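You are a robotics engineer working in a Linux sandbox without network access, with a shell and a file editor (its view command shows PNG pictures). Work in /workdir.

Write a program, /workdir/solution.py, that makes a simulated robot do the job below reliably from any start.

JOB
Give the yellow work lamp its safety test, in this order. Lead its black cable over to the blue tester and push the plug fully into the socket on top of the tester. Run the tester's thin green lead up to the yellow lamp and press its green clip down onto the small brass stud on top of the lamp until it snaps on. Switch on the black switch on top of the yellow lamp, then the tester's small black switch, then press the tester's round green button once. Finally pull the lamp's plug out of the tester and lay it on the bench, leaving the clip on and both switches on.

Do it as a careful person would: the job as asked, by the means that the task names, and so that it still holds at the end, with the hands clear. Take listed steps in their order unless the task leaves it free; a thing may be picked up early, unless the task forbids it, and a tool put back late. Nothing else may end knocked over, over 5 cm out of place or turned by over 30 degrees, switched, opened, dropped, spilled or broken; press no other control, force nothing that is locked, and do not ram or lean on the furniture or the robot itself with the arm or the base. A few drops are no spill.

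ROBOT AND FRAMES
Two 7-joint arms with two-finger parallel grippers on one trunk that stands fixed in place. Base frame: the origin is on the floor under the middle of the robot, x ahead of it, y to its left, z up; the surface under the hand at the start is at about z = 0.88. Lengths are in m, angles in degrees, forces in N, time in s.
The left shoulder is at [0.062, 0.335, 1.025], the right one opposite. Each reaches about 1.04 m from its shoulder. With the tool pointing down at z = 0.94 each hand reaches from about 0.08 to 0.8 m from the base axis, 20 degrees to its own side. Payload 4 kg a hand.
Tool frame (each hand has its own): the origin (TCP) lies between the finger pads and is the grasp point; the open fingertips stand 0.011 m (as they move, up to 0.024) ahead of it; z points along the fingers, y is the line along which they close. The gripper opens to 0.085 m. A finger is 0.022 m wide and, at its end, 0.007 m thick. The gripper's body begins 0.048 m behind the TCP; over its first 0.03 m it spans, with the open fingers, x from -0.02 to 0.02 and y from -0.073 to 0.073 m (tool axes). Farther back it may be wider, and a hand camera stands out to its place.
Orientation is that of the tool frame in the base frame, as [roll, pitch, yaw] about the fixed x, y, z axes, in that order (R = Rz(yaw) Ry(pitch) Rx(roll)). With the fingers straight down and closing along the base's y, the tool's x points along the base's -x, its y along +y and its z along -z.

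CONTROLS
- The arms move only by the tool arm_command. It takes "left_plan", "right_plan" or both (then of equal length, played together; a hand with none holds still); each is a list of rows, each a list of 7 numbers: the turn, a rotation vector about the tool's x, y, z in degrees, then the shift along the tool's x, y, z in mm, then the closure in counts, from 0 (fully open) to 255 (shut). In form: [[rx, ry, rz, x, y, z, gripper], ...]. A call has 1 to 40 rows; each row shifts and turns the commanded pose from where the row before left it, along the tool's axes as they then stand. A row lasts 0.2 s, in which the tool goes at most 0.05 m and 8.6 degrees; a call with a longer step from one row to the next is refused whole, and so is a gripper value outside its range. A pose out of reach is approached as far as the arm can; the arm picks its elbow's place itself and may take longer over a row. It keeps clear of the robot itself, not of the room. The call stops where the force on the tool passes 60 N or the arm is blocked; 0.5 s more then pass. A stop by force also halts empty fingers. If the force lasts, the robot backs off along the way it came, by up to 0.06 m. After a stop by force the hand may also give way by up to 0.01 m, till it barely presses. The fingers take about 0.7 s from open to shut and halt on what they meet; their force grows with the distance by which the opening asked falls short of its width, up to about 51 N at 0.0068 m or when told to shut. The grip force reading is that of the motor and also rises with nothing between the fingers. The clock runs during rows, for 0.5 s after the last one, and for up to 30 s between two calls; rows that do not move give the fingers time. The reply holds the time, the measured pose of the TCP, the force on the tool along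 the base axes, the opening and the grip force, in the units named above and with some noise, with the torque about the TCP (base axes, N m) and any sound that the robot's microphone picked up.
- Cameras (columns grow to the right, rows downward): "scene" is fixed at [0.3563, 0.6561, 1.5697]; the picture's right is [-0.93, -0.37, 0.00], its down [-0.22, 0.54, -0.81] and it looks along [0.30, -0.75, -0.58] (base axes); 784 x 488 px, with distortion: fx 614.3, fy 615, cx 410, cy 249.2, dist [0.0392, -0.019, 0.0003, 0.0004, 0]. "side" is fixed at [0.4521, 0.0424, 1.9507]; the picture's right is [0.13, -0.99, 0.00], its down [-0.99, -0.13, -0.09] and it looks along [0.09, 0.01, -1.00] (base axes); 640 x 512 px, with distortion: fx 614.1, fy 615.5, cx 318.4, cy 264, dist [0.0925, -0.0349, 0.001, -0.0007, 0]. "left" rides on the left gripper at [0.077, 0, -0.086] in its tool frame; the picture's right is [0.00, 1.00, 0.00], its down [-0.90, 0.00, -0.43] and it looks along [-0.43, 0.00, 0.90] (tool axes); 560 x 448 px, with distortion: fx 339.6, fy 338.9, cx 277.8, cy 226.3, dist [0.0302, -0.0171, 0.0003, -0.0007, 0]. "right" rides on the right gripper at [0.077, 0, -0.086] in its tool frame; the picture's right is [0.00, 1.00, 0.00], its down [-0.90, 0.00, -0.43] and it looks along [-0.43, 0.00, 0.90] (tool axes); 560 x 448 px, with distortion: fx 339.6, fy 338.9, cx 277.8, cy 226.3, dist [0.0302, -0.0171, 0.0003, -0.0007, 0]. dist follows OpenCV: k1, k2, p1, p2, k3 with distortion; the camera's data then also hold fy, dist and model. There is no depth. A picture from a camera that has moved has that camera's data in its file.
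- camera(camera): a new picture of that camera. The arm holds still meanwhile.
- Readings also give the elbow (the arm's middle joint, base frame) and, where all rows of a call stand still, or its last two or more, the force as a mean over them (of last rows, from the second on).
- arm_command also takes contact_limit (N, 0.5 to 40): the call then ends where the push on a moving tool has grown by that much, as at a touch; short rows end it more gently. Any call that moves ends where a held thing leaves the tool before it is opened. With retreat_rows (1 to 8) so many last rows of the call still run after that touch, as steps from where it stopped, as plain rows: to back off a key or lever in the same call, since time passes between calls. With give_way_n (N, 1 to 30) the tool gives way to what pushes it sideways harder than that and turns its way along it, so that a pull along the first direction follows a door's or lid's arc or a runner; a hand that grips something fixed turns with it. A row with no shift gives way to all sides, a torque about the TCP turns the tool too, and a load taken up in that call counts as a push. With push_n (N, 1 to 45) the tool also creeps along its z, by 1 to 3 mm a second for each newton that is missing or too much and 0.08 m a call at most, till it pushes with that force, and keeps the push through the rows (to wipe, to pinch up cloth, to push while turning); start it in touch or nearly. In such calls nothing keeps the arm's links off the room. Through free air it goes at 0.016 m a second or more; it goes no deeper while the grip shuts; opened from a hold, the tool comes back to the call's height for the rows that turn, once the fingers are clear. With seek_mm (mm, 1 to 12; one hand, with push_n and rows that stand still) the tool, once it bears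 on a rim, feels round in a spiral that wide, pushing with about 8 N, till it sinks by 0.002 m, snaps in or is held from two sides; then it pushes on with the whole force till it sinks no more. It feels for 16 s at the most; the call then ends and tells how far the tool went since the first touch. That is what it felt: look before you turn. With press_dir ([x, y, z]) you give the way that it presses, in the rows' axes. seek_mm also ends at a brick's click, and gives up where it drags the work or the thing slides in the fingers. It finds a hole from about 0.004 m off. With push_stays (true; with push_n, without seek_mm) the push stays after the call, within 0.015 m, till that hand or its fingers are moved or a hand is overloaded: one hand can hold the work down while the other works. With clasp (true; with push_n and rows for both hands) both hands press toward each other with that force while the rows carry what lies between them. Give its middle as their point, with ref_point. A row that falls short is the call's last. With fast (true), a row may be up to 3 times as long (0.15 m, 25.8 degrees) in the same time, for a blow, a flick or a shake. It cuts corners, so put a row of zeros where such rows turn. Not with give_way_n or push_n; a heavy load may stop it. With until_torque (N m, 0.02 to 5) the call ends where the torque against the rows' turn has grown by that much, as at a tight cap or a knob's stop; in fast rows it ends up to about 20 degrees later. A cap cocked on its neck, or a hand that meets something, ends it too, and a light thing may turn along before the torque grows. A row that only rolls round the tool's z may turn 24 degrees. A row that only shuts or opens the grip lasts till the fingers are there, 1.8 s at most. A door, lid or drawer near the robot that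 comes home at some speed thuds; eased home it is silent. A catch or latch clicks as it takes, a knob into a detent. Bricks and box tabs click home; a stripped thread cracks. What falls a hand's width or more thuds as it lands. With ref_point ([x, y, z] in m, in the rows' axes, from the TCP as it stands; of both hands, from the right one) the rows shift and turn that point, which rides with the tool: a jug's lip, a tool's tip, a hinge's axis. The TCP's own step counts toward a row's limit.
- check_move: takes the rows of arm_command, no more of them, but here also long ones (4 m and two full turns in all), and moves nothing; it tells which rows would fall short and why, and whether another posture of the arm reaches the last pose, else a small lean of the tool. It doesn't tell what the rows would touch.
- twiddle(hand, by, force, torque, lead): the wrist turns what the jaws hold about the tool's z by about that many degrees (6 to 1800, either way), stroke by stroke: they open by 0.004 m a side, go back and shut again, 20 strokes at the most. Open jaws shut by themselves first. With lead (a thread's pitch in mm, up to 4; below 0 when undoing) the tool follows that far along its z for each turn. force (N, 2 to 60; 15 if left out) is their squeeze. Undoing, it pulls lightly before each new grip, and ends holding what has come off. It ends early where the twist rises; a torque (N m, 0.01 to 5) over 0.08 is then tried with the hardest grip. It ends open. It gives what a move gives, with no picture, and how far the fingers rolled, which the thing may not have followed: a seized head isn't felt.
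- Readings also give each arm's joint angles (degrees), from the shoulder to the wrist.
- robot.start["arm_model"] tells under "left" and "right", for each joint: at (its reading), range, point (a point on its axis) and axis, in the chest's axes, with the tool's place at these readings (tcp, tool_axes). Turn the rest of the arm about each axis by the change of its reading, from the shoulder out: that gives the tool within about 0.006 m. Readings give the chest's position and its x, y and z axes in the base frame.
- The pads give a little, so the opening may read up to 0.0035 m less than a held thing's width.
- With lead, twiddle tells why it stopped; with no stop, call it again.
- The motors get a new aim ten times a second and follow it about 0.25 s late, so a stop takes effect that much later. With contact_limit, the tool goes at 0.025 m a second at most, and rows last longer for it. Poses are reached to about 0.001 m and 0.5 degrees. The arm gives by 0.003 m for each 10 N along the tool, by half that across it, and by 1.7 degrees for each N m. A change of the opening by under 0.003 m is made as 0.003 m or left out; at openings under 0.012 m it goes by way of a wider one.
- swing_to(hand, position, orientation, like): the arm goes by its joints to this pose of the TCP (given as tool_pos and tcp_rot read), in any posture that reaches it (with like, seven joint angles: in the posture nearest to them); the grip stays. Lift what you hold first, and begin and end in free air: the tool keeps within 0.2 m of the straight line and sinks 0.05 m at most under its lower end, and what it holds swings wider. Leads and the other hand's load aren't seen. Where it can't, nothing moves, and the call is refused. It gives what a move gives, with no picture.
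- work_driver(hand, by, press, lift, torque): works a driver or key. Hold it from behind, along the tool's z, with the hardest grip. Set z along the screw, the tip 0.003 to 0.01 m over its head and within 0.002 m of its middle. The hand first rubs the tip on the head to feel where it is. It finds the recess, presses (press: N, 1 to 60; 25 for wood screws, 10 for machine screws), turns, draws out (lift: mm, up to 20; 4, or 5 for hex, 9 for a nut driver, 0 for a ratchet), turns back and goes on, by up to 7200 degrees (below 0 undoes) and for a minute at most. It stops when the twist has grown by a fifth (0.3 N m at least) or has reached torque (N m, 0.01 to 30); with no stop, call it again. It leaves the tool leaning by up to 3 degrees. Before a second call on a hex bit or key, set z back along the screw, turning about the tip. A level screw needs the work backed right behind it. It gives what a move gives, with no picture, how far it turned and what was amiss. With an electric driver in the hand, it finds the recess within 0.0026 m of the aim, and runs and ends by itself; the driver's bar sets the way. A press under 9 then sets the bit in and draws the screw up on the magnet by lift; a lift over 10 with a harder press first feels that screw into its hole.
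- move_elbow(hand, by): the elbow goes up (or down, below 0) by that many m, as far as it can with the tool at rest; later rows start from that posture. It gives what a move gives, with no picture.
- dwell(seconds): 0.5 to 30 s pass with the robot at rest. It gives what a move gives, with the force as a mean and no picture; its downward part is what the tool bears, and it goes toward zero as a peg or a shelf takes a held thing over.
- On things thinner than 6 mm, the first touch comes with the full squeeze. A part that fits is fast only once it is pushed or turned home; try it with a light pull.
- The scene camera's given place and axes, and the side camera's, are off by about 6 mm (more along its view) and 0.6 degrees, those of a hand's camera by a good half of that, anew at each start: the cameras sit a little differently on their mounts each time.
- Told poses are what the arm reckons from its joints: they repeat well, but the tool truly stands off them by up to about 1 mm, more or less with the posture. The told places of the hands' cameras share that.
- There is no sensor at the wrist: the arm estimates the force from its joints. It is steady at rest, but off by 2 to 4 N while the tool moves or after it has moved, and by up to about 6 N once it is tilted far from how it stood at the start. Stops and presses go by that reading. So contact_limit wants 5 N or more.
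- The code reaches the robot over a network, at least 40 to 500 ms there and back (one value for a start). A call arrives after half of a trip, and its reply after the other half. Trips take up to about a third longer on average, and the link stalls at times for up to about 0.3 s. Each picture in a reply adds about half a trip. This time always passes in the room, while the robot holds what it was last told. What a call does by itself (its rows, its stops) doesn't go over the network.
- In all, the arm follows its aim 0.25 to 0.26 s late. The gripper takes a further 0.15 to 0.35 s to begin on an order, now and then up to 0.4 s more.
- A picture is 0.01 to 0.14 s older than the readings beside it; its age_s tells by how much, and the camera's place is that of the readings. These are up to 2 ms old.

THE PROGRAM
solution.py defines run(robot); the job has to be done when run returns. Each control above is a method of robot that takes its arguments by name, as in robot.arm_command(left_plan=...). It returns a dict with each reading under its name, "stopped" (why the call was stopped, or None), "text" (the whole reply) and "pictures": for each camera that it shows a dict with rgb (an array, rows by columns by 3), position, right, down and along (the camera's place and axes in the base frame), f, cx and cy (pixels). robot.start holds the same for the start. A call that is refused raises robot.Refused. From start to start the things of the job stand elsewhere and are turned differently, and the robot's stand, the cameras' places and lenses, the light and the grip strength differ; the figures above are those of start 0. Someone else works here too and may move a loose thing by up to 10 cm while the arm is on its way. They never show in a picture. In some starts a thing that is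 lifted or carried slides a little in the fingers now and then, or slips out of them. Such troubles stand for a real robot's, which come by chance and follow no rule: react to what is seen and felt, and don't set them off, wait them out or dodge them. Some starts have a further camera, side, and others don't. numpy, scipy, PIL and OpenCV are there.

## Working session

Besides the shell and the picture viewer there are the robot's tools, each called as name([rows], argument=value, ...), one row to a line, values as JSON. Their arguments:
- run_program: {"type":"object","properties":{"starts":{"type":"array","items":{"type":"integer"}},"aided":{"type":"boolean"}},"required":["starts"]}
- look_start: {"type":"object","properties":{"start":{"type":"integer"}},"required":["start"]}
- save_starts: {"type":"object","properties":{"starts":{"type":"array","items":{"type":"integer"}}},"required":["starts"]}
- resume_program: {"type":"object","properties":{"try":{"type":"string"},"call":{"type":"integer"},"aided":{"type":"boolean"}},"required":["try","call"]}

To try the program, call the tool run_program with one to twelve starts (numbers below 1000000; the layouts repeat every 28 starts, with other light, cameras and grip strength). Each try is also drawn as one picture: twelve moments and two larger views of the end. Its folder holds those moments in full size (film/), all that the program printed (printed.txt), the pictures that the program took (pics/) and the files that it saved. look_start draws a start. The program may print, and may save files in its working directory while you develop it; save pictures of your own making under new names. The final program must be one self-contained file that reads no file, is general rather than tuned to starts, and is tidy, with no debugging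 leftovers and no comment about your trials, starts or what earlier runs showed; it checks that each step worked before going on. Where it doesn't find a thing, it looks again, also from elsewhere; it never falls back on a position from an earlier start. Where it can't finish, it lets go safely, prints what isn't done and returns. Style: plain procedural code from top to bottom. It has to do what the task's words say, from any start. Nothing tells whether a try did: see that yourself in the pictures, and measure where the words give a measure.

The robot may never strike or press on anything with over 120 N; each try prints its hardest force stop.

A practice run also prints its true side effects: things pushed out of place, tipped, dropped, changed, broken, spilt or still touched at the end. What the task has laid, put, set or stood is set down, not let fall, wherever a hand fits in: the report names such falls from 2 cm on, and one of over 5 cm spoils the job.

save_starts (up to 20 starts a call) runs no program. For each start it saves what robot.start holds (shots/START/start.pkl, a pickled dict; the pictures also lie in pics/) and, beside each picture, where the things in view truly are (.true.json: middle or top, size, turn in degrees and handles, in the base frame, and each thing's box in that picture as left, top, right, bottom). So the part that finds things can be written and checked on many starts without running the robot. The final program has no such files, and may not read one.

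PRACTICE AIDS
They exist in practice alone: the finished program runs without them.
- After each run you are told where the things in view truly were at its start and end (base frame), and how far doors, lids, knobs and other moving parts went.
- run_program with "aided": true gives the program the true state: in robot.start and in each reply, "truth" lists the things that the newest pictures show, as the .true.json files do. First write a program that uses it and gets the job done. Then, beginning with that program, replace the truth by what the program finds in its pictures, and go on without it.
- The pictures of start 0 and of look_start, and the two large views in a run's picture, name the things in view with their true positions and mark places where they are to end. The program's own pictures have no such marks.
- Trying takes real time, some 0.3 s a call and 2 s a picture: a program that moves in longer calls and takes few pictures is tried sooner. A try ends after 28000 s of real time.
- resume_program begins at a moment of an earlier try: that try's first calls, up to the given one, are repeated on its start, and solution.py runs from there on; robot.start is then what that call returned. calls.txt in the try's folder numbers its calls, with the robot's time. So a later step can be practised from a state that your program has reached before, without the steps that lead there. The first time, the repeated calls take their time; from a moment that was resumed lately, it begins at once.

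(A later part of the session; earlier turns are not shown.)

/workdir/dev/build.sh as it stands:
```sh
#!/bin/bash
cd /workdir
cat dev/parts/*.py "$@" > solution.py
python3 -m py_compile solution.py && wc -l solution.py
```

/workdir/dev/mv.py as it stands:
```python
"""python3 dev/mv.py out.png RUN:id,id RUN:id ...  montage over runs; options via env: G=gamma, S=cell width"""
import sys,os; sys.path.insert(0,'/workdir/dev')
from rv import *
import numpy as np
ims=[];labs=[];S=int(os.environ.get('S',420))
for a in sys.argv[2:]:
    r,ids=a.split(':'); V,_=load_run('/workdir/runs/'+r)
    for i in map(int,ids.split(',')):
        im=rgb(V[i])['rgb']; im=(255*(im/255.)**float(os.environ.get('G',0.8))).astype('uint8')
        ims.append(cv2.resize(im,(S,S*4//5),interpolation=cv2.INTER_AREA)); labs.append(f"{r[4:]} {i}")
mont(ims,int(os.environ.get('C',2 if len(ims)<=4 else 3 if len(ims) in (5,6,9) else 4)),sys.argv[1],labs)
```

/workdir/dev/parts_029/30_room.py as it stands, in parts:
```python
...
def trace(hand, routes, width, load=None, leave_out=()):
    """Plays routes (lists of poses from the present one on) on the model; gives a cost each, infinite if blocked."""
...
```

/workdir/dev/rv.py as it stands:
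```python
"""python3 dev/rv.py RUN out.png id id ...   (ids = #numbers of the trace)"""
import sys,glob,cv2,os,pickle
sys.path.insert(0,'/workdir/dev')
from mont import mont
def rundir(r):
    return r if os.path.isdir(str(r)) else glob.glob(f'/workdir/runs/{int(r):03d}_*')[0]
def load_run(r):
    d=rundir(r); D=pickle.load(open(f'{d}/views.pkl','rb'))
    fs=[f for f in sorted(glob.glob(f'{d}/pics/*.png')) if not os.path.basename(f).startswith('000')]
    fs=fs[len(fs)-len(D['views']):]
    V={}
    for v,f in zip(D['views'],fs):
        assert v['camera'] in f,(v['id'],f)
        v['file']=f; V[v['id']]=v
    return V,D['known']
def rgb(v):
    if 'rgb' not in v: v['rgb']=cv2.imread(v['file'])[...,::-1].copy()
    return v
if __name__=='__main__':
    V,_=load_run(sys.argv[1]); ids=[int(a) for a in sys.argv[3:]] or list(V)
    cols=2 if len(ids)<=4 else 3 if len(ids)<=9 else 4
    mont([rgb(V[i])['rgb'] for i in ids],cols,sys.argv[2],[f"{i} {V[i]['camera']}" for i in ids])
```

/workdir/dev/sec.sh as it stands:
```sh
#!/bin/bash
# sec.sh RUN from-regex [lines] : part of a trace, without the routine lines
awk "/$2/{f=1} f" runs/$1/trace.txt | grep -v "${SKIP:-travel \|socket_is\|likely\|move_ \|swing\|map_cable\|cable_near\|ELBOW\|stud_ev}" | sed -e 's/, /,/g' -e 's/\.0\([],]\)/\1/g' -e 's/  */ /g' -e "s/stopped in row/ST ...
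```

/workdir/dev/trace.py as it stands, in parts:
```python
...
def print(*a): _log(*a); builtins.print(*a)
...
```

```bash
cd /workdir; grep -a "close_on\|find_loose ->\|insert_plug ->\|push_plug_home\|press_on_plug ->\|lay_down ->\|unplug\|survey ->\|snap\|^Done\|turn_lever ->\|pic .*plug" runs/029_start75/trace.txt | sed -e 's/, /,/g; s/  */ /g; s/ clip \[.*//' | cut -c1-130 | awk '{k=$0; sub(/^ *[0-9.]* #[0-9]* pic [a-z]* /,"",k); if(k!=p) print; p=k}' | head -100
```

```text
 43.3 survey -> None cpu 2.9
Done: find the tester and the lamp
 53.5 #21 pic left plug [0.792,0.241,0.902] y73.0 t8 lamp [0.746,0.103,0.967] y-162.0 t0
 60.5 find_loose -> True cpu 2.7
 65.6 close_on left plug [[0.0,7.8,13.5] [-180.0,-30.0,-90.0]] 0.036
 65.6 #26 pic left plug [0.792,0.241,0.902] y73.0 t8 lamp [0.746,0.103,0.967] y-162.0 t0
 74.8 close_on -> True
 95.6 #39 pic right plug [0.551,-0.196,1.023] y90.0 t3 lamp [0.721,0.057,0.967] y-135.0 t0
 95.6 #40 pic left plug [0.551,-0.195,1.023] y90.0 t3 lamp [0.721,0.057,0.967] y-135.0 t0
 99.8 push_plug_home left
 113.8 push_plug_home -> True
 113.8 insert_plug -> True cpu 2.3
 113.8 #49 pic left plug [0.55,-0.195,0.984] y90.0 t1 lamp [0.721,0.057,0.967] y-135.0 t0
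 143.0 press_on_plug -> None cpu 1.4
 143.0 #62 pic left plug [0.55,-0.195,0.984] y90.0 t1 lamp [0.721,0.057,0.967] y-135.0 t0
 161.2 press_on_plug -> None cpu 0.5
 161.2 #72 pic left plug [0.55,-0.195,0.984] y90.0 t1 lamp [0.721,0.057,0.967] y-135.0 t0
 161.2 unplug
 175.8 close_on right plug [[0.0,2.2,12.5] [180.0,-10.0,-90.0]] 0.036
 175.8 #80 pic right plug [0.55,-0.195,0.984] y90.0 t1 lamp [0.721,0.057,0.967] y-135.0 t0
 185.0 close_on -> True
 189.9 #87 pic right plug [0.551,-0.194,1.039] y93.0 t1 lamp [0.721,0.057,0.967] y-135.0 t0
 205.0 lay_down -> None cpu 0.5
 209.0 #97 pic right plug [0.68,-0.056,0.9] y135.0 t42 lamp [0.754,0.086,0.967] y-126.0 t0
 254.5 survey -> None cpu 1.3
 262.4 #120 pic right plug [0.68,-0.056,0.9] y135.0 t42 lamp [0.754,0.086,0.967] y-126.0 t0
 372.9 survey -> None cpu 1.3
 381.1 #157 pic right plug [0.68,-0.056,0.9] y135.0 t42 lamp [0.754,0.086,0.967] y-126.0 t0
 553.9 survey -> None cpu 2.0
 561.6 #206 pic right plug [0.68,-0.056,0.9] y135.0 t42 lamp [0.754,0.086,0.967] y-126.0 t0
 588.7 find_loose -> True cpu 159.2
 588.7 unplug -> True cpu 162.4
 600.2 #216 pic right plug [0.68,-0.056,0.9] y135.0 t42 lamp [0.754,0.086,0.967] y-126.0 t0
 627.3 find_loose -> True cpu 14.2
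 643.5 close_on right plug [[-9.0,-35.0,16.5] [-150.0,0.0,-90.0]] 0.010
 643.5 #227 pic right plug [0.68,-0.056,0.9] y135.0 t42 lamp [0.754,0.086,0.967] y-126.0 t0
 649.1 close_on -> True
 651.2 insert_plug -> False
 662.5 lay_down -> None
 676.4 #238 pic scene plug [0.687,-0.101,0.897] y117.0 t45 lamp [0.754,0.086,0.967] y-126.0 t0
 694.5 survey -> None cpu 1.3
 701.6 #255 pic right plug [0.687,-0.101,0.897] y117.0 t45 lamp [0.754,0.086,0.967] y-126.0 t0
 746.9 survey -> None cpu 1.3
 754.5 #278 pic right plug [0.687,-0.101,0.897] y117.0 t45 lamp [0.754,0.086,0.967] y-126.0 t0
 842.5 survey -> None cpu 1.7
 850.2 #312 pic right plug [0.687,-0.101,0.897] y117.0 t45 lamp [0.754,0.086,0.967] y-126.0 t0
 979.3 survey -> None cpu 1.1
 986.9 #352 pic right plug [0.687,-0.101,0.897] y117.0 t45 lamp [0.754,0.086,0.967] y-126.0 t0
1015.7 find_loose -> True cpu 141.9
1030.1 close_on right plug [[-0.0,-7.8,13.5] [-180.0,30.0,-90.0]] 0.036
1030.1 #364 pic right plug [0.687,-0.101,0.897] y117.0 t45 lamp [0.754,0.086,0.967] y-126.0 t0
1042.8 close_on -> False
1047.7 #373 pic right plug [0.718,-0.093,0.898] y-175.0 t69 lamp [0.754,0.086,0.967] y-126.0 t0
1062.0 find_loose -> True cpu 8.0
1071.2 close_on right plug [[-18.8,0.0,22.4] [180.0,40.0,180.0]] 0.040
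1071.2 #379 pic right plug [0.718,-0.093,0.898] y-175.0 t69 lamp [0.754,0.086,0.967] y-126.0 t0
1080.4 close_on -> True
1106.6 #391 pic left plug [0.549,-0.195,1.02] y91.0 t3 lamp [0.754,0.086,0.967] y-126.0 t0
1109.4 push_plug_home right
1117.0 #396 arm_c R 7 {'push_n': 45} [549.7,-213.1,1011.0] [-178.6,41.0,-89.1] q [-166,-37,-135,86,-60,94,-49] F [-0.7,-4.6,40.2] 
1123.1 push_plug_home -> True
1123.1 insert_plug -> True cpu 3.0
1123.1 #400 pic left plug [0.55,-0.195,0.979] y90.0 t1 lamp [0.754,0.086,0.967] y-126.0 t0
Done: plug the lamp into the tester
1146.8 #409 pic left plug [0.55,-0.195,0.979] y90.0 t1 lamp [0.754,0.086,0.967] y-126.0 t0
1155.6 find_loose -> True cpu 2.2
1161.0 close_on left
1161.0 #415 pic left plug [0.55,-0.195,0.979] y90.0 t1 lamp [0.754,0.086,0.967] y-126.0 t0
1167.5 close_on -> True
1169.6 snap_clip left
1173.0 #420 pic left plug [0.55,-0.195,0.979] y90.0 t1 lamp [0.754,0.086,0.967] y-126.0 t0
1185.7 #427 arm_c L 7 {'push_n': 18} [719.6,51.2,1090.1] [178.9,-34.7,10.3] q [28,38,-8,54,31,64,-51] F [-1.8,-2.6,16.9] w 0.0224 
1192.6 snap_clip -> True cpu 1.1
1192.6 #432 pic left plug [0.55,-0.195,0.979] y90.0 t1 lamp [0.754,0.086,0.967] y-126.0 t0
Done: snap the clip onto the stud
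1203.4 #434 pic left plug [0.55,-0.195,0.979] y90.0 t1 lamp [0.754,0.086,0.967] y-126.0 t0
1214.8 #440 pic left plug [0.55,-0.195,0.979] y90.0 t1 lamp [0.754,0.087,0.967] y-127.0 t0
1214.8 turn_lever -> True cpu 0.7
Done: switch the lamp on
1265.0 #450 pic right plug [0.55,-0.195,0.979] y90.0 t1 lamp [0.754,0.087,0.967] y-127.0 t0
1265.0 turn_lever -> True cpu 0.8
Done: switch the tester on
1269.6 #453 pic right plug [0.55,-0.195,0.979] y90.0 t1 lamp [0.754,0.087,0.967] y-127.0 t0
Done: press the test button
1279.8 unplug
1293.6 close_on right plug [[0.0,2.2,12.5] [180.0,-10.0,-90.0]] 0.036
1293.6 #466 pic right plug [0.55,-0.195,0.979] y90.0 t1 lamp [0.754,0.087,0.967] y-127.0 t0
1302.9 close_on -> True
1307.7 #473 pic right plug [0.551,-0.195,1.034] y90.0 t1 lamp [0.754,0.087,0.967] y-127.0 t0
1321.2 lay_down -> None cpu 0.5
1323.3 #480 pic right plug [0.677,-0.092,0.902] y45.0 t88 lamp [0.754,0.087,0.967] y-127.0 t0
1385.9 survey -> None cpu 1.1
1393.7 #508 pic right plug [0.677,-0.092,0.902] y45.0 t88 lamp [0.754,0.087,0.967] y-127.0 t0
1421.4 find_loose -> True cpu 34.9
1421.4 unplug -> True cpu 37.5
Done: unplug the lamp and lay the plug on the bench
1435.5 #519 pic right plug [0.677,-0.092,0.902] y45.0 t88 lamp [0.754,0.087,0.967] y-127.0 t0
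Done: see that the clip and both switches are still on
```

```bash
cd /workdir; python3 dev/mv.py /tmp/a.png 029_start75:39,40,49,62,97,120,255,480; grep -a "pose_in" runs/029_start75/trace.txt | sed -e 's/, /,/g; s/  */ /g' | awk '$1>200 && $1<700' | cut -c1-150 | head -40
```

```text
 217.4 pose_in (v97,v100) plug [0.745,0.025,0.898] -> ([[752.7,23.8,874.4] [-60.9,-13.9,-39.6]],0.435) cpu 3.4
 217.4 pose_in (v97,v100) plug [0.67,-0.05,0.911] -> ([[673.3,-58.9,904.7] [-43.2,17.3,133.9]],0.416) cpu 3.4
 217.4 pose_in (v97,v100) plug [0.715,0.04,0.911] -> ([[714.7,40.5,924.5] [2.6,4.3,-126.8]],0.277) cpu 3.6
 266.4 pose_in (v120,v122) plug [0.67,-0.05,0.911] -> ([[673.3,-58.7,904.9] [-39.2,15.7,135.4]],0.454) cpu 3.5
 279.7 pose_in (v120,v122,v124..4) plug [0.673,-0.059,0.905] -> ([[673.6,-58.9,905.0] [-39.8,16.3,134.4]],0.475) cpu 8.2
 279.7 pose_in (v120,v122,v124..4) plug [0.645,-0.015,0.989] -> ([[640.6,-22.1,974.2] [114.4,12.7,153.8]],0.261) cpu 8.5
 279.7 pose_in (v120,v122,v124..4) plug [0.68,0.05,0.96] -> ([[681.9,61.7,933.2] [27.5,7.9,141.3]],0.170) cpu 1.0
 307.8 pose_in (v128,v131) plug [0.545,0.425,0.96] -> ([[562.7,400.4,919.0] [-85.0,-32.5,-92.8]],0.433) cpu 4.0
 307.8 pose_in (v128,v131) plug [0.545,0.465,0.96] -> ([[563.1,468.5,919.6] [84.7,7.9,88.2]],0.423) cpu 3.4
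 307.8 pose_in (v128,v131) plug [0.535,0.495,0.989] -> ([[530.0,496.0,997.3] [-108.8,-7.4,93.3]],0.347) cpu 3.6
 336.3 pose_in (v135,v138) plug [0.67,-0.05,0.911] -> ([[676.3,-65.8,901.0] [22.3,-63.1,-41.7]],0.243) cpu 4.0
 336.3 pose_in (v135,v138) plug [0.66,-0.015,0.96] -> ([[660.9,11.3,973.8] [-112.4,10.7,-125.0]],0.290) cpu 4.2
 336.3 pose_in (v135,v138) plug [0.665,0.03,0.989] -> ([[661.7,33.6,984.4] [70.7,-8.4,-85.9]],0.310) cpu 4.0
 385.2 pose_in (v157,v159) plug [0.67,-0.05,0.911] -> ([[673.4,-58.7,904.8] [-42.7,16.8,134.8]],0.453) cpu 4.2
 404.0 pose_in (v157,v159,v162..4) plug [0.673,-0.059,0.905] -> ([[673.6,-58.7,905.0] [-39.3,15.0,135.5]],0.479) cpu 8.1
 404.0 pose_in (v157,v159,v162..4) plug [0.645,-0.015,0.989] -> ([[639.3,-21.3,979.2] [68.5,-6.7,-2.7]],0.172) cpu 1.1
 404.0 pose_in (v157,v159,v162..4) plug [0.68,0.04,0.96] -> ([[692.5,49.0,939.0] [176.8,10.0,-27.5]],0.324) cpu 8.4
 449.7 pose_in (v170,v172) plug [0.66,-0.02,0.898] -> ([[653.3,-18.1,882.3] [171.4,1.6,15.9]],0.245) cpu 3.5
 449.7 pose_in (v170,v172) plug [0.69,0.075,0.911] -> ([[689.8,67.5,893.1] [-64.8,-0.6,144.4]],0.425) cpu 3.6
 470.5 pose_in (v170,v172,v175..4) plug [0.69,0.068,0.893] -> ([[692.7,69.3,881.9] [59.4,-10.6,53.2]],0.376) cpu 8.0
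 470.5 pose_in (v170,v172,v175..4) plug [0.665,0.035,0.989] -> ([[668.3,39.0,983.5] [-67.7,-6.7,140.4]],0.183) cpu 1.0
 487.4 pose_in (v179,v181) plug [0.615,-0.28,0.898] -> ([[626.1,-276.8,878.8] [76.1,43.7,-10.6]],0.492) cpu 4.0
 499.9 pose_in (v179,v181,v183..4) plug [0.626,-0.277,0.879] -> ([[630.8,-272.3,889.2] [-67.1,4.8,-179.5]],0.390) cpu 7.6
 499.9 pose_in (v179,v181,v183..4) plug [0.575,-0.28,0.898] -> ([[569.2,-272.4,890.3] [15.3,-64.3,75.3]],0.302) cpu 7.6
 499.9 pose_in (v179,v181,v183..4) plug [0.535,-0.27,0.898] -> ([[532.6,-272.9,888.7] [-5.2,66.8,-94.8]],0.267) cpu 7.7
 565.5 pose_in (v206,v208) plug [0.67,-0.05,0.911] -> ([[673.4,-58.8,904.8] [-40.7,17.3,134.1]],0.475) cpu 4.0
 588.7 pose_in (v206,v208,v211..4) plug [0.673,-0.059,0.905] -> ([[673.4,-59.0,905.1] [-42.5,16.6,134.4]],0.493) cpu 7.8
 604.1 pose_in (v216,v218) plug [0.67,-0.05,0.911] -> ([[673.5,-58.8,904.7] [-39.7,17.2,134.2]],0.487) cpu 4.0
 627.3 pose_in (v216,v218,v221..4) plug [0.673,-0.059,0.905] -> ([[673.6,-58.9,904.7] [-39.1,15.8,135.0]],0.484) cpu 7.6
```

View /tmp/a.png

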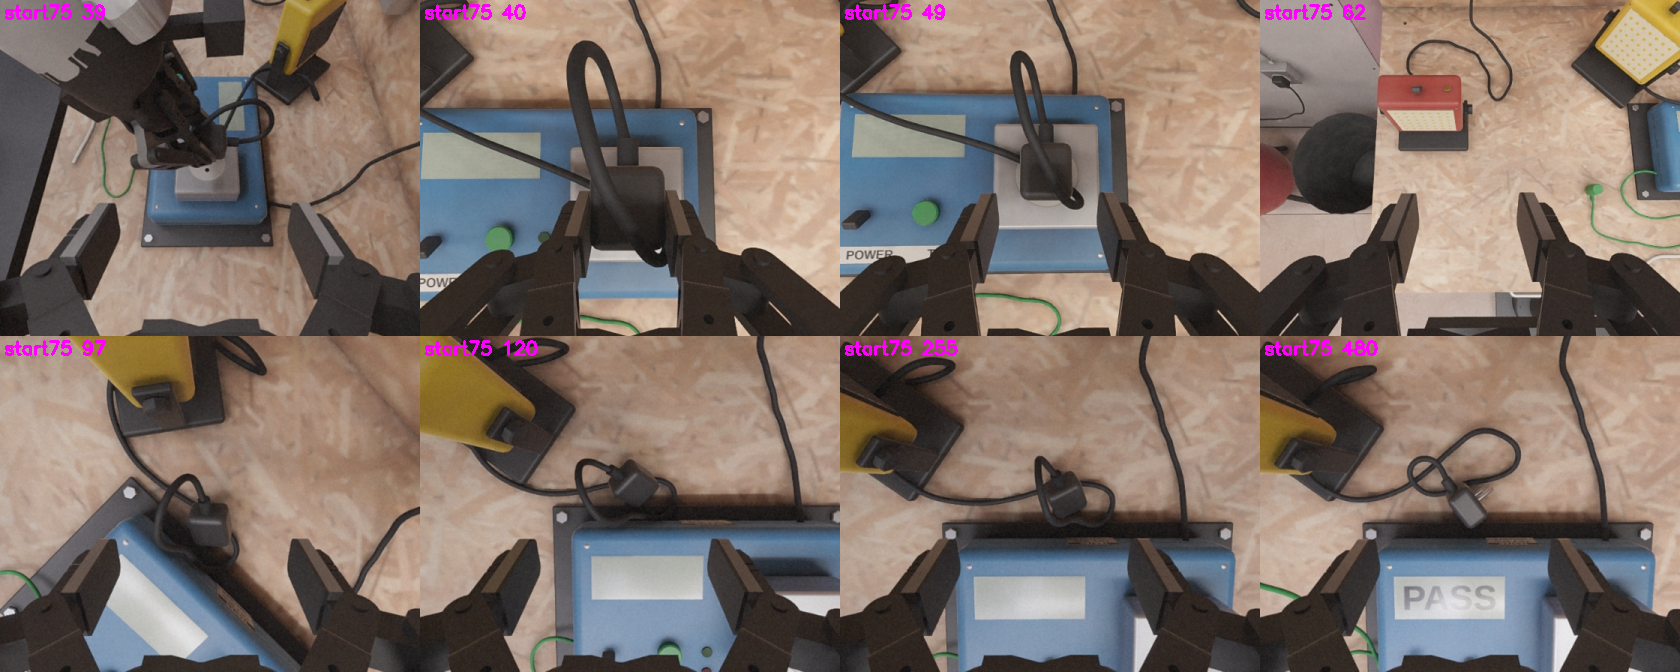

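```bash
cd /workdir; dev/build.sh >/dev/null; cat dev/off.py | cut -c1-220; cat dev/fake.py | cut -c1-200; grep -a "plan_carry\|best_goal" runs/029_start63/trace.txt | sed -e 's/, /,/g; s/  */ /g; s/(([^)]*),([^)]*)\(,([^)]*)\)*\(\.\.[0-9]*\)*) ->/G ->/' | awk '$1>160' | cut -c1-210 | head -14;  W=200 dev/sec.sh 029_start63 "315.8 .*close_on" 9
```

```text
import sys,os,pickle; sys.path.insert(0,'/workdir/dev')
import numpy as np
from rv import load_run, rgb
src=''.join(open('/workdir/dev/parts/'+f).read() for f in sorted(os.listdir('/workdir/dev/parts')) if f.endswith('.py')); exec(src)
def use_run(d):
    V,K=load_run(d); known.clear(); known.update(K)
    known['reading']={}
    for h in HANDS:
        known['aim'][h]=rest_pose(h); known['reading'][f'{h}_joint angles']=elbow_up(h,rest_pose(h)[None])[0]
    known['tried']=[]
    return V
def short(x): return f"[{np.round(x[:3, 3] * 1000, 1).tolist()} {np.round(Rotation.from_matrix(x[:3, :3]).as_euler('xyz', degrees=True), 1).tolist()}]"
def why(hand,pose,width,leave=()):
    q=elbow_up(hand,pose[None]); tool,p,_=arm_chain(hand,q); c,r=arm_balls(tool,p,width)
    best=min(((box_distance(b,c)[0]-r).min(),n,int((box_distance(b,c)[0]-r).argmin())) for n,b in named_boxes().items() if n not in leave)
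    return f"wrist {np.linalg.norm(pose[:3,3]-WRIST_TO_TCP*pose[:3,2]-shoulder(hand)):.3f} q {np.round(q[0]).astype(int).tolist()} room {best[0]:.3f} {best[1]} ball {best[2]}"
def overlay(vs,name,poses,out,size=70,z=4):
    rows=[]
    for v in vs:
        c=np.clip(project(v,poses[0][:3,3]).astype(int),0,np.array(v['rgb'].shape[1::-1])-1); ims=[]
        for im in (v['rgb'],np.repeat((np.clip(tone(v,SHAPES[name][0]),0,1)*255).astype(np.uint8)[...,None],3,2)):
            im=cv2.copyMakeBorder(im,size,size,size,size,0)[c[1]:c[1]+2*size,c[0]:c[0]+2*size]; im=cv2.resize(im,None,fx=z,fy=z,interpolation=cv2.INTER_CUBIC)
            for p,col in zip(poses,((255,0,0),(0,255,0),(0,128,255))):
                pts,_=outline(v,SHAPES[name][1],p,3.0)
                for q in project(v,placed(p,pts)): cv2.circle(im,tuple(((q-c+size+0.5)*z).astype(int)),2,col,-1)
            ims.append(im)
        rows.append(np.vstack(ims))
    cv2.imwrite(out,np.hstack(rows)[...,::-1])
"""a kinematic stand-in for the robot; exec after off.py"""
class Fake:
    class Refused(Exception): pass
    def __init__(s): s.q={h:elbow_up(h,rest_pose(h)[None])[0] for h in HANDS}; s.w={h:OPEN for h in HANDS}; s.path=[]; s.block=0
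    def reading(s):
        r={'text':'','stopped':None,'time_s':0.0}
        for h in HANDS:
            t,p,_=arm_chain(h,s.q[h][None]); r.update({f'{h}_joint angles':s.q[h],f'{h}_tool_pos':t[0,:3,3],f'{h}_tcp_rot':Rotation.from_matrix(t[0,:3,:3]).as_euler('xyz',degrees=True),f'{h}_width':ma
        return r
    def arm_command(s,**k):
        for h in HANDS:
            g=arm_chain(h,s.q[h][None])[0][0]
            for row in k.get(h+'_plan',[]):
                g=g@frame(Rotation.from_rotvec(row[:3],degrees=True).as_matrix(),np.array(row[3:6])/1000)
                if k.get('contact_limit') and known.get('holder')==h and (g@known['hold'])[2,3]<BENCH_Z+0.02: break
                s.q[h]=step_joints(h,s.q[h][None],g[None],4)[0]; s.w[h]=OPEN*(1-row[6]/255); s.path.append((h,g))
        return s.reading()
    def move_elbow(s,hand,by): s.q[hand]=elbow_up(hand,arm_chain(hand,s.q[hand][None])[0])[0]; return s.reading()
    def swing_to(s,hand,position,orientation,like): s.q[hand]=np.array(like); return s.reading()
def fake_start():
    f=Fake(); known.update({'robot':f,'reading':f.reading(),'holder':None,'closure':dict.fromkeys(HANDS,0),'tried':[],'sounds':[],'cable':np.zeros((0,3)),'random':np.random.default_rng(0),'clip is on'
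def close_on(hand,name,grip,width):
    move(hand,known[name]@grip); known['robot'].block=width
    known.update({"holder": hand, "hold": inverse(grip), "held": name, "firm": width!=NECK, "grip width": width}); set_fingers(hand,0); known["taken from"] = known.pop(name); return True
def first_poses(d):
    import re
    T=open(d+'/trace.txt').read()
    def P(m): return frame(Rotation.from_euler('xyz',eval(m[2]),degrees=True).as_matrix(),np.array(eval(m[1]))/1000)
    known['plug']=P(re.search(r'pose_in .* plug .*-> \(\[(\[[^]]*\]) (\[[^]]*\])',T))
    m=re.search(r'lamp (\[[^]]*\]) y([-\d.]+)',T); known['lamp']=frame(turn(UP,float(m[2])),eval(m[1])[:2]+[BENCH_Z]); known.pop('clip',None)
 183.8 plan_carry plug G -> ((left,[[4.6,-35.0,18.3] [-165.0,0.0,90.0]],0.010),(left,[[9.0,-35.0,16.5] [-150.0,0.0,90.0]],0.010),(left,[[0.0,-35.0,18.9] [180.0,0.0,90.0]],0.010)..28) cpu 1.1
 218.5 plan_carry plug G -> ((right,[[14.6,-41.1,9.4] [118.5,9.8,-107.5]],0.010),(left,[[14.6,-41.1,9.4] [-118.5,-9.8,72.5]],0.010),(right,[[11.9,-41.1,12.9] [133.2,14.0,-104.4]],0.010)..24) cpu 0.9
 236.6 best_goal right plug G -> [[749.1,-25.2,910.7] [0.0,0.0,180.0]]
 284.0 plan_carry plug G -> ((left,[[25.3,-0.0,-14.6] [-0.0,-60.0,-0.0]],0.040),(left,[[27.4,-0.0,-10.0] [0.0,-70.0,-0.0]],0.040),(right,[[25.3,0.0,-14.6] [0.0,60.0,180.0]],0.040)..13) cpu 0.6
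 335.3 plan_carry plug G -> ((left,[[28.7,-0.0,-5.1] [0.0,-80.0,-0.0]],0.040),(right,[[25.3,0.0,-14.6] [0.0,60.0,180.0]],0.040),(left,[[27.4,-0.0,-10.0] [0.0,-70.0,-0.0]],0.040)..19) cpu 0.6
 358.1 best_goal left plug G -> None
 359.9 best_goal left plug G -> [[699.3,94.9,897.3] [90.0,-90.0,0.0]]
 399.7 plan_carry plug G -> ((left,[[28.7,-0.0,-5.1] [0.0,-80.0,-0.0]],0.040),(left,[[27.4,-0.0,-10.0] [0.0,-70.0,-0.0]],0.040),(left,[[25.3,-0.0,-14.6] [-0.0,-60.0,-0.0]],0.040)..32) cpu 0.9
 422.6 best_goal left plug G -> None
 424.4 best_goal left plug G -> [[699.3,94.9,897.3] [90.0,-90.0,0.0]]
 471.2 plan_carry plug G -> ((left,[[27.4,-0.0,-10.0] [0.0,-70.0,-0.0]],0.040),(left,[[28.7,-0.0,-5.1] [0.0,-80.0,-0.0]],0.040),(left,[[25.3,-0.0,-14.6] [-0.0,-60.0,-0.0]],0.040)..32) cpu 0.8
 485.6 best_goal left plug G -> None
 487.3 best_goal left plug G -> [[699.3,94.9,897.3] [90.0,-90.0,0.0]]
 529.2 plan_carry plug G -> ((left,[[27.4,-0.0,-10.0] [0.0,-70.0,-0.0]],0.040),(left,[[28.7,-0.0,-5.1] [0.0,-80.0,-0.0]],0.040),(left,[[25.3,-0.0,-14.6] [-0.0,-60.0,-0.0]],0.040)..19) cpu 0.6
 315.8 close_on left plug [[25.3,-0,-14.6] [-0,-60,-0]] 0.040
 315.8 #153 pic left plug [0.709,-0.016,0.901] y70.0 t90 lamp [0.55,0.272,0.967] y169.0 t0 clip [0.47,0.12,0.897] y-90.0 t0
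 315.8 fit (v153) [[717.7,-19.6,899.9] [90.4,-79.9,69.8]] (14,8,5..5) -> ([[718.3,-20.9,898.1] [85.5,-80.1,74.7]],0.407)
 315.8 spread_cable left plug [[705.8,-11.8,922.8] [168.6,-30.3,-14.1]] 0.040
 318.2 #154 arm_c L 9 {'contact_limit': 6} [695.6,-6,939.1] [168.1,-29.9,-14.1] F [3,0,1.3] w 0.0 
 319.6 #155 arm_c L 1 [695.4,-5.7,938.9] [168.5,-30.2,-14.3] F [3.2,0.2,1.6] w 0.0623 
 319.6 spread_cable -> None
 321.4 #156 arm_c L 6 {'contact_limit': 12} [704.1,-13.5,920.8] [168.5,-30.1,-14.3] F [3.1,0.5,1.3] w 0.0623 
 322.2 #157 arm_c L 1 [704.1,-13.3,921.2] [168.5,-30.2,-14.3] F [3,0.7,1.3] w 0.0623 
```

```bash
cd /workdir; grep -a "pic \|lead_round\|trail_cable" runs/029_start75/trace.txt | awk '$1>50 && $1<100' | cut -c1-60; python3 dev/mv.py /tmp/a.png 029_start75:21,24,26,40; W=150 dev/sec.sh 029_start75 "74.8 .*take_hold ->" 16
```

```text
  53.5    #21 pic left plug [0.792, 0.241, 0.902] y73.0 t8 l
  60.5    #24 pic left plug [0.792, 0.241, 0.902] y73.0 t8 l
  65.6      #26 pic left plug [0.792, 0.241, 0.902] y73.0 t8
  76.9    lead_round_lamp left [[549.0, -194.6, 989.0] [-0.0
  80.3    lead_round_lamp -> None cpu 0.5
  80.3    trail_cable left [[549.0, -194.6, 989.0] [-0.0, 0.
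  85.7    trail_cable -> None
  95.6    #39 pic right plug [0.551, -0.196, 1.023] y90.0 t3
  95.6    #40 pic left plug [0.551, -0.195, 1.023] y90.0 t3 
 74.8 take_hold -> left cpu 1.0
 74.8 insert_plug left
 74.8 best_goal left plug (([[549,-194.6,989] [-0,0.1,90]],0),([[549,-194.6,989] [0,-0.1,-90]],4)) -> [[549,-194.6,989] [-0,0.1,90]]
 76.9 #31 arm_c L 6 [775.8,245.3,977.3] [-178,-21.8,-18] F [-1.2,-1.3,-0.3] w 0.036 
 76.9 lead_round_lamp left [[549,-194.6,989] [-0,0.1,90]]
 80.3 #32 arm_c L 10 [611.4,161.4,984.1] [-177.9,-21.8,-18] F [-0.2,-1.6,-1.3] w 0.036 
 80.3 lead_round_lamp -> None cpu 0.5
 80.3 trail_cable left [[549,-194.6,989] [-0,0.1,90]]
 84.3 #33 arm_c L 13 [541.5,-102.5,1036.6] [-179.8,-30.2,0] F [-0.1,1.4,-3.2] w 0.036 
 85.7 trail_cable -> None
 88.4 #35 arm_c L 7 [543.1,-190.9,1042] [-179.5,-30,-0.1] F [0.5,2.2,-1.8] w 0.036 
 89.9 #36 arm_c L 3 [542.5,-192.2,1042.9] [-179.7,-30,-0.1] F [0.1,0.9,-1.3] w 0.036 
 91.2 #37 arm_c L 2 [541,-194.7,1044.3] [179.9,-29.9,0.3] F [-0.2,0.1,-1.8] w 0.036 
 95.6 #38 arm_c R 14 [548.7,-320.8,1162.9] [180,-50,90] F [0.7,-1.8,0] w 0.0852 
 95.6 #39 pic right plug [0.551,-0.196,1.023] y90.0 t3 lamp [0.721,0.057,0.967] y-135.0 t0
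 95.6 #40 pic left plug [0.551,-0.195,1.023] y90.0 t3 lamp [0.721,0.057,0.967] y-135.0 t0
```

View /tmp/a.png

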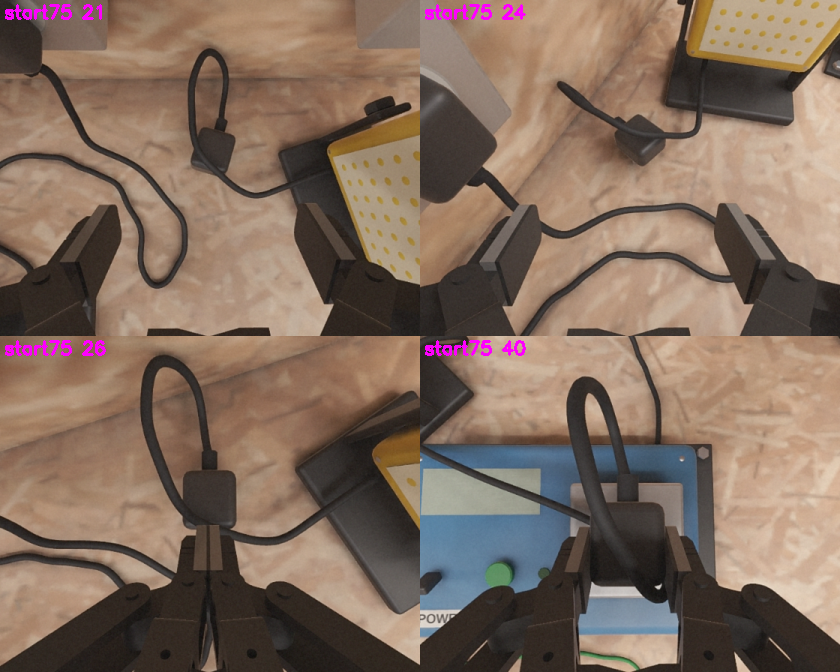

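```bash
cd /workdir; python3 - <<'E'
import glob,re,numpy as np
from scipy.spatial.transform import Rotation
res={}
for d in sorted(glob.glob('runs/029_start*')):
    truth={}
    for l in open(d+'/trace.txt',errors='ignore'):
        if ' pic ' in l:
            for m in re.finditer(r'(plug|clip) (\[[^\]]*\])',l): truth[m[1]]=np.array(eval(m[2]))
        m=re.search(r'pose_in \((.*?)\) (plug|clip) .*-> \(\[(\[[^]]*\]) (\[[^]]*\])\],([\d.]+)\)',l)
        if m and m[2] in truth:
            n=4 if '..4' in m[1] else m[1].count('v')
            p=np.array(eval(m[3]))/1000; R=Rotation.from_euler('xyz',eval(m[4]),degrees=True).as_matrix()
            c=p+R@[0,0,-0.009] if m[2]=='plug' else p
            e=np.linalg.norm(c-truth[m[2]])
            res.setdefault((m[2],n,'good' if e<0.005 else 'near' if e<0.03 else 'false'),[]).append(round(float(m[5]),2))
for k in sorted(res): print(k,sorted(res[k]))
E
grep -a "close_on\|find_loose ->\|insert_plug ->\|push_plug_home\|press_on_plug ->\|lay_down ->\|unplug\|survey ->\|^Done\|turn_lever ->\|pic .*plug" runs/029_start71/trace.txt | sed -e 's/, /,/g; s/  */ /g; s/ clip \[.*//' | cut -c1-130 | awk '{k=$0; sub(/^ *[0-9.]* #[0-9]* pic [a-z]* /,"",k); if(k!=p) print; p=k}' | head -50
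```

```text
('clip', 2, 'good') [0.78, 0.78, 0.8, 0.86, 0.87, 0.89, 0.89, 0.9, 0.92]
('plug', 2, 'false') [0.24, 0.28, 0.29, 0.29, 0.29, 0.3, 0.3, 0.31, 0.31, 0.32, 0.32, 0.32, 0.32, 0.33, 0.34, 0.35, 0.35, 0.35, 0.35, 0.36, 0.36, 0.36, 0.37, 0.38, 0.39, 0.39, 0.4, 0.4, 0.42, 0.42, 0.42, 0.43, 0.43, 0.44, 0.48, 0.49, 0.49, 0.5, 0.51, 0.6]
('plug', 2, 'good') [0.41, 0.42, 0.42, 0.43, 0.45, 0.45, 0.47, 0.49, 0.49, 0.55, 0.57, 0.63, 0.64, 0.65, 0.66, 0.66, 0.68, 0.69, 0.69, 0.69, 0.7, 0.71, 0.71, 0.71, 0.72, 0.74, 0.75, 0.76, 0.78, 0.8, 0.8, 0.82, 0.83, 0.85, 0.85, 0.88, 0.88, 0.89, 0.9, 0.91, 0.91, 0.91, 0.93]
('plug', 2, 'near') [0.24, 0.75]
('plug', 4, 'false') [0.17, 0.17, 0.18, 0.24, 0.26, 0.27, 0.28, 0.29, 0.3, 0.3, 0.31, 0.32, 0.32, 0.36, 0.37, 0.38, 0.39, 0.4, 0.4, 0.45]
('plug', 4, 'good') [0.47, 0.48, 0.48, 0.49, 0.5, 0.51, 0.64, 0.67]
 39.3 survey -> None cpu 2.1
Done: find the tester and the lamp
 48.8 #21 pic left plug [0.796,0.187,0.902] y-40.0 t1 lamp [0.718,0.075,0.967] y167.0 t0
 54.2 find_loose -> True cpu 3.1
 59.7 close_on left plug [[-9.0,-35.0,16.5] [150.0,0.0,90.0]] 0.010
 59.7 #26 pic left plug [0.796,0.187,0.902] y-40.0 t1 lamp [0.718,0.075,0.967] y167.0 t0
 65.8 close_on -> True
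 71.5 insert_plug -> False
 89.8 lay_down -> None cpu 5.2
 98.0 #38 pic scene plug [0.477,-0.022,0.902] y-77.0 t49 lamp [0.707,0.07,0.967] y175.0 t0
 116.7 survey -> None cpu 1.5
 123.9 #55 pic right plug [0.477,-0.022,0.902] y-77.0 t49 lamp [0.707,0.07,0.967] y175.0 t0
 145.9 find_loose -> True cpu 12.2
 164.2 close_on right plug [[0.0,4.9,13.4] [180.0,-20.0,-90.0]] 0.036
 164.2 #67 pic right plug [0.477,-0.022,0.902] y-77.0 t49 lamp [0.707,0.07,0.967] y175.0 t0
 173.2 close_on -> True
 197.1 #78 pic left plug [0.6,-0.244,1.021] y91.0 t2 lamp [0.657,0.064,0.967] y-165.0 t0
 199.8 push_plug_home right
 221.4 push_plug_home -> True
 221.4 insert_plug -> True cpu 2.2
 221.4 #88 pic left plug [0.6,-0.245,0.979] y90.0 t0 lamp [0.657,0.064,0.967] y-165.0 t0
Done: plug the lamp into the tester
 229.6 #92 pic left plug [0.6,-0.245,0.979] y90.0 t0 lamp [0.657,0.064,0.967] y-165.0 t0
 250.6 find_loose -> True cpu 2.9
 257.4 close_on left
 257.4 #103 pic left plug [0.6,-0.245,0.979] y90.0 t0 lamp [0.657,0.064,0.967] y-165.0 t0
 264.0 close_on -> True
 269.5 #108 pic left plug [0.6,-0.245,0.979] y90.0 t0 lamp [0.657,0.064,0.967] y-165.0 t0
Done: snap the clip onto the stud
 300.8 #122 pic left plug [0.6,-0.245,0.979] y90.0 t0 lamp [0.657,0.064,0.967] y-165.0 t0
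 312.6 #128 pic left plug [0.6,-0.245,0.979] y90.0 t1 lamp [0.656,0.064,0.967] y-165.0 t0
 312.6 turn_lever -> True cpu 0.7
Done: switch the lamp on
 344.5 #139 pic right plug [0.6,-0.245,0.979] y90.0 t1 lamp [0.656,0.064,0.967] y-165.0 t0
 344.5 turn_lever -> True cpu 0.7
Done: switch the tester on
 349.2 #142 pic right plug [0.6,-0.245,0.979] y90.0 t1 lamp [0.656,0.064,0.967] y-165.0 t0
Done: press the test button
 359.4 unplug
 374.1 close_on right plug [[0.0,4.9,13.4] [180.0,-20.0,-90.0]] 0.036
 374.1 #155 pic right plug [0.6,-0.245,0.979] y90.0 t1 lamp [0.656,0.064,0.967] y-165.0 t0
 383.3 close_on -> True
 388.2 #162 pic right plug [0.599,-0.245,1.034] y90.0 t1 lamp [0.656,0.064,0.967] y-165.0 t0
 403.2 lay_down -> None cpu 0.6
 406.9 #171 pic right plug [0.733,-0.08,0.9] y85.0 t90 lamp [0.656,0.064,0.967] y-165.0 t0
 453.5 survey -> None cpu 1.2
 461.2 #195 pic right plug [0.733,-0.08,0.9] y85.0 t90 lamp [0.656,0.064,0.967] y-165.0 t0
 587.1 survey -> None cpu 1.4
 595.5 #234 pic right plug [0.733,-0.08,0.9] y85.0 t90 lamp [0.656,0.064,0.967] y-165.0 t0
 621.1 find_loose -> True cpu 76.5
```

```bash
cd /workdir; python3 - <<'E'
import glob,re,numpy as np
from scipy.spatial.transform import Rotation
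for d in sorted(glob.glob('runs/029_start*')):
    truth={}
    for l in open(d+'/trace.txt',errors='ignore'):
        if ' pic ' in l:
            for m in re.finditer(r'(plug|clip) (\[[^\]]*\])',l): truth[m[1]]=np.array(eval(m[2]))
        m=re.search(r'pose_in \((.*?)\) (plug|clip) .*-> \(\[(\[[^]]*\]) (\[[^]]*\])\],([\d.]+)\)',l)
        if m and m[2] in truth:
            p=np.array(eval(m[3]))/1000; R=Rotation.from_euler('xyz',eval(m[4]),degrees=True).as_matrix()
            c=p+R@[0,0,-0.009] if m[2]=='plug' else p
            e=np.linalg.norm(c-truth[m[2]])
            if e>0.005 and float(m[5])>0.43: print(d[-2:],re.sub(r' +',' ',l.strip())[:135],truth[m[2]])
E
W=150 dev/sec.sh 029_start71 "388.2 .*lay_down" 30 | grep -v "pic \|#"
```

```text
67 44.5 pose_in (v20,v23) plug [0.84, 0.12, 0.911] -> ([[855.8, 136.8, 895.0] [-58.6, -6.9, -6.6]],0.437) cpu 3.7 [ 0.918 -0.083  0.902]
67 306.2 pose_in (v136,v139) plug [0.85, -0.095, 0.898] -> ([[852.3, -94.4, 892.5] [-78.3, 5.0, -101.1]],0.751) [ 0.84  -0.094  0.9  ]
71 510.5 pose_in (v206,v208) plug [0.61, 0.095, 0.911] -> ([[598.7, 85.3, 890.4] [103.7, -64.5, 1.5]],0.499) cpu 4.0 [ 0.733 -0.08   0.9  ]
75 217.4 pose_in (v97,v100) plug [0.745, 0.025, 0.898] -> ([[752.7, 23.8, 874.4] [-60.9, -13.9, -39.6]],0.435) cpu 3.4 [ 0.68  -0.056  0.9  ]
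75 307.8 pose_in (v128,v131) plug [0.545, 0.425, 0.96] -> ([[562.7, 400.4, 919.0] [-85.0, -32.5, -92.8]],0.433) cpu 4.0 [ 0.68  -0.056  0.9  ]
75 487.4 pose_in (v179,v181) plug [0.615, -0.28, 0.898] -> ([[626.1, -276.8, 878.8] [76.1, 43.7, -10.6]],0.492) cpu 4.0 [ 0.68  -0.056  0.9  ]
75 798.0 pose_in (v287,v289) plug [0.565, 0.43, 0.96] -> ([[563.2, 441.0, 919.1] [83.8, 3.6, 89.2]],0.602) cpu 3.4 [ 0.687 -0.101  0.897]
75 798.0 pose_in (v287,v289) plug [0.565, 0.335, 0.989] -> ([[562.7, 385.7, 915.0] [89.0, -67.5, 91.0]],0.513) cpu 3.6 [ 0.687 -0.101  0.897]
75 873.3 pose_in (v316,v318) plug [0.615, -0.28, 0.898] -> ([[626.3, -277.6, 877.0] [-68.3, 66.1, -160.4]],0.493) cpu 3.8 [ 0.687 -0.101  0.897]
75 1329.5 pose_in (v480,v483) plug [0.705, -0.04, 0.911] -> ([[698.6, -44.4, 895.8] [-114.3, -10.3, -125.6]],0.477) cpu 3.4 [ 0.677 -0.092  0.902]
75 1353.0 pose_in (v480,v483,v486..4) plug [0.699, -0.044, 0.896] -> ([[699.1, -45.0, 894.2] [-117.7, -13.1, -121.9]],0.451) cpu 6.7 [ 0.677 -0.092  0.902]
 388.2 lay_down right plug
 388.2 best_goal right plug (([[440.2,-134.3,910.8] [0,0,0]],4.160),([[440.2,-134.3,910.8] [0,0,45]],3.457),([[440.2,-134.3,910.8] [0,0,90]],3.035)..1
 403.2 lay_down -> None cpu 0.6
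 403.2 find_loose plug
 413.2 pose_in (v171,v174) plug [0.72,-0.075,0.898] -> ([[722.6,-78.4,900.3] [-86.6,1.2,84]],0.416) cpu 4.3
 413.2 pose_in (v171,v174) plug [0.715,-0.145,0.989] -> ([[716.9,-138.2,986.1] [138,2,-8.6]],0.323) cpu 4.6
 413.2 pose_in (v171,v174) plug [0.7,-0.195,0.898] -> ([[698.8,-188.5,885.5] [-93.1,-2.9,-89.5]],0.386) cpu 4.2
 413.2 survey 0.000
```

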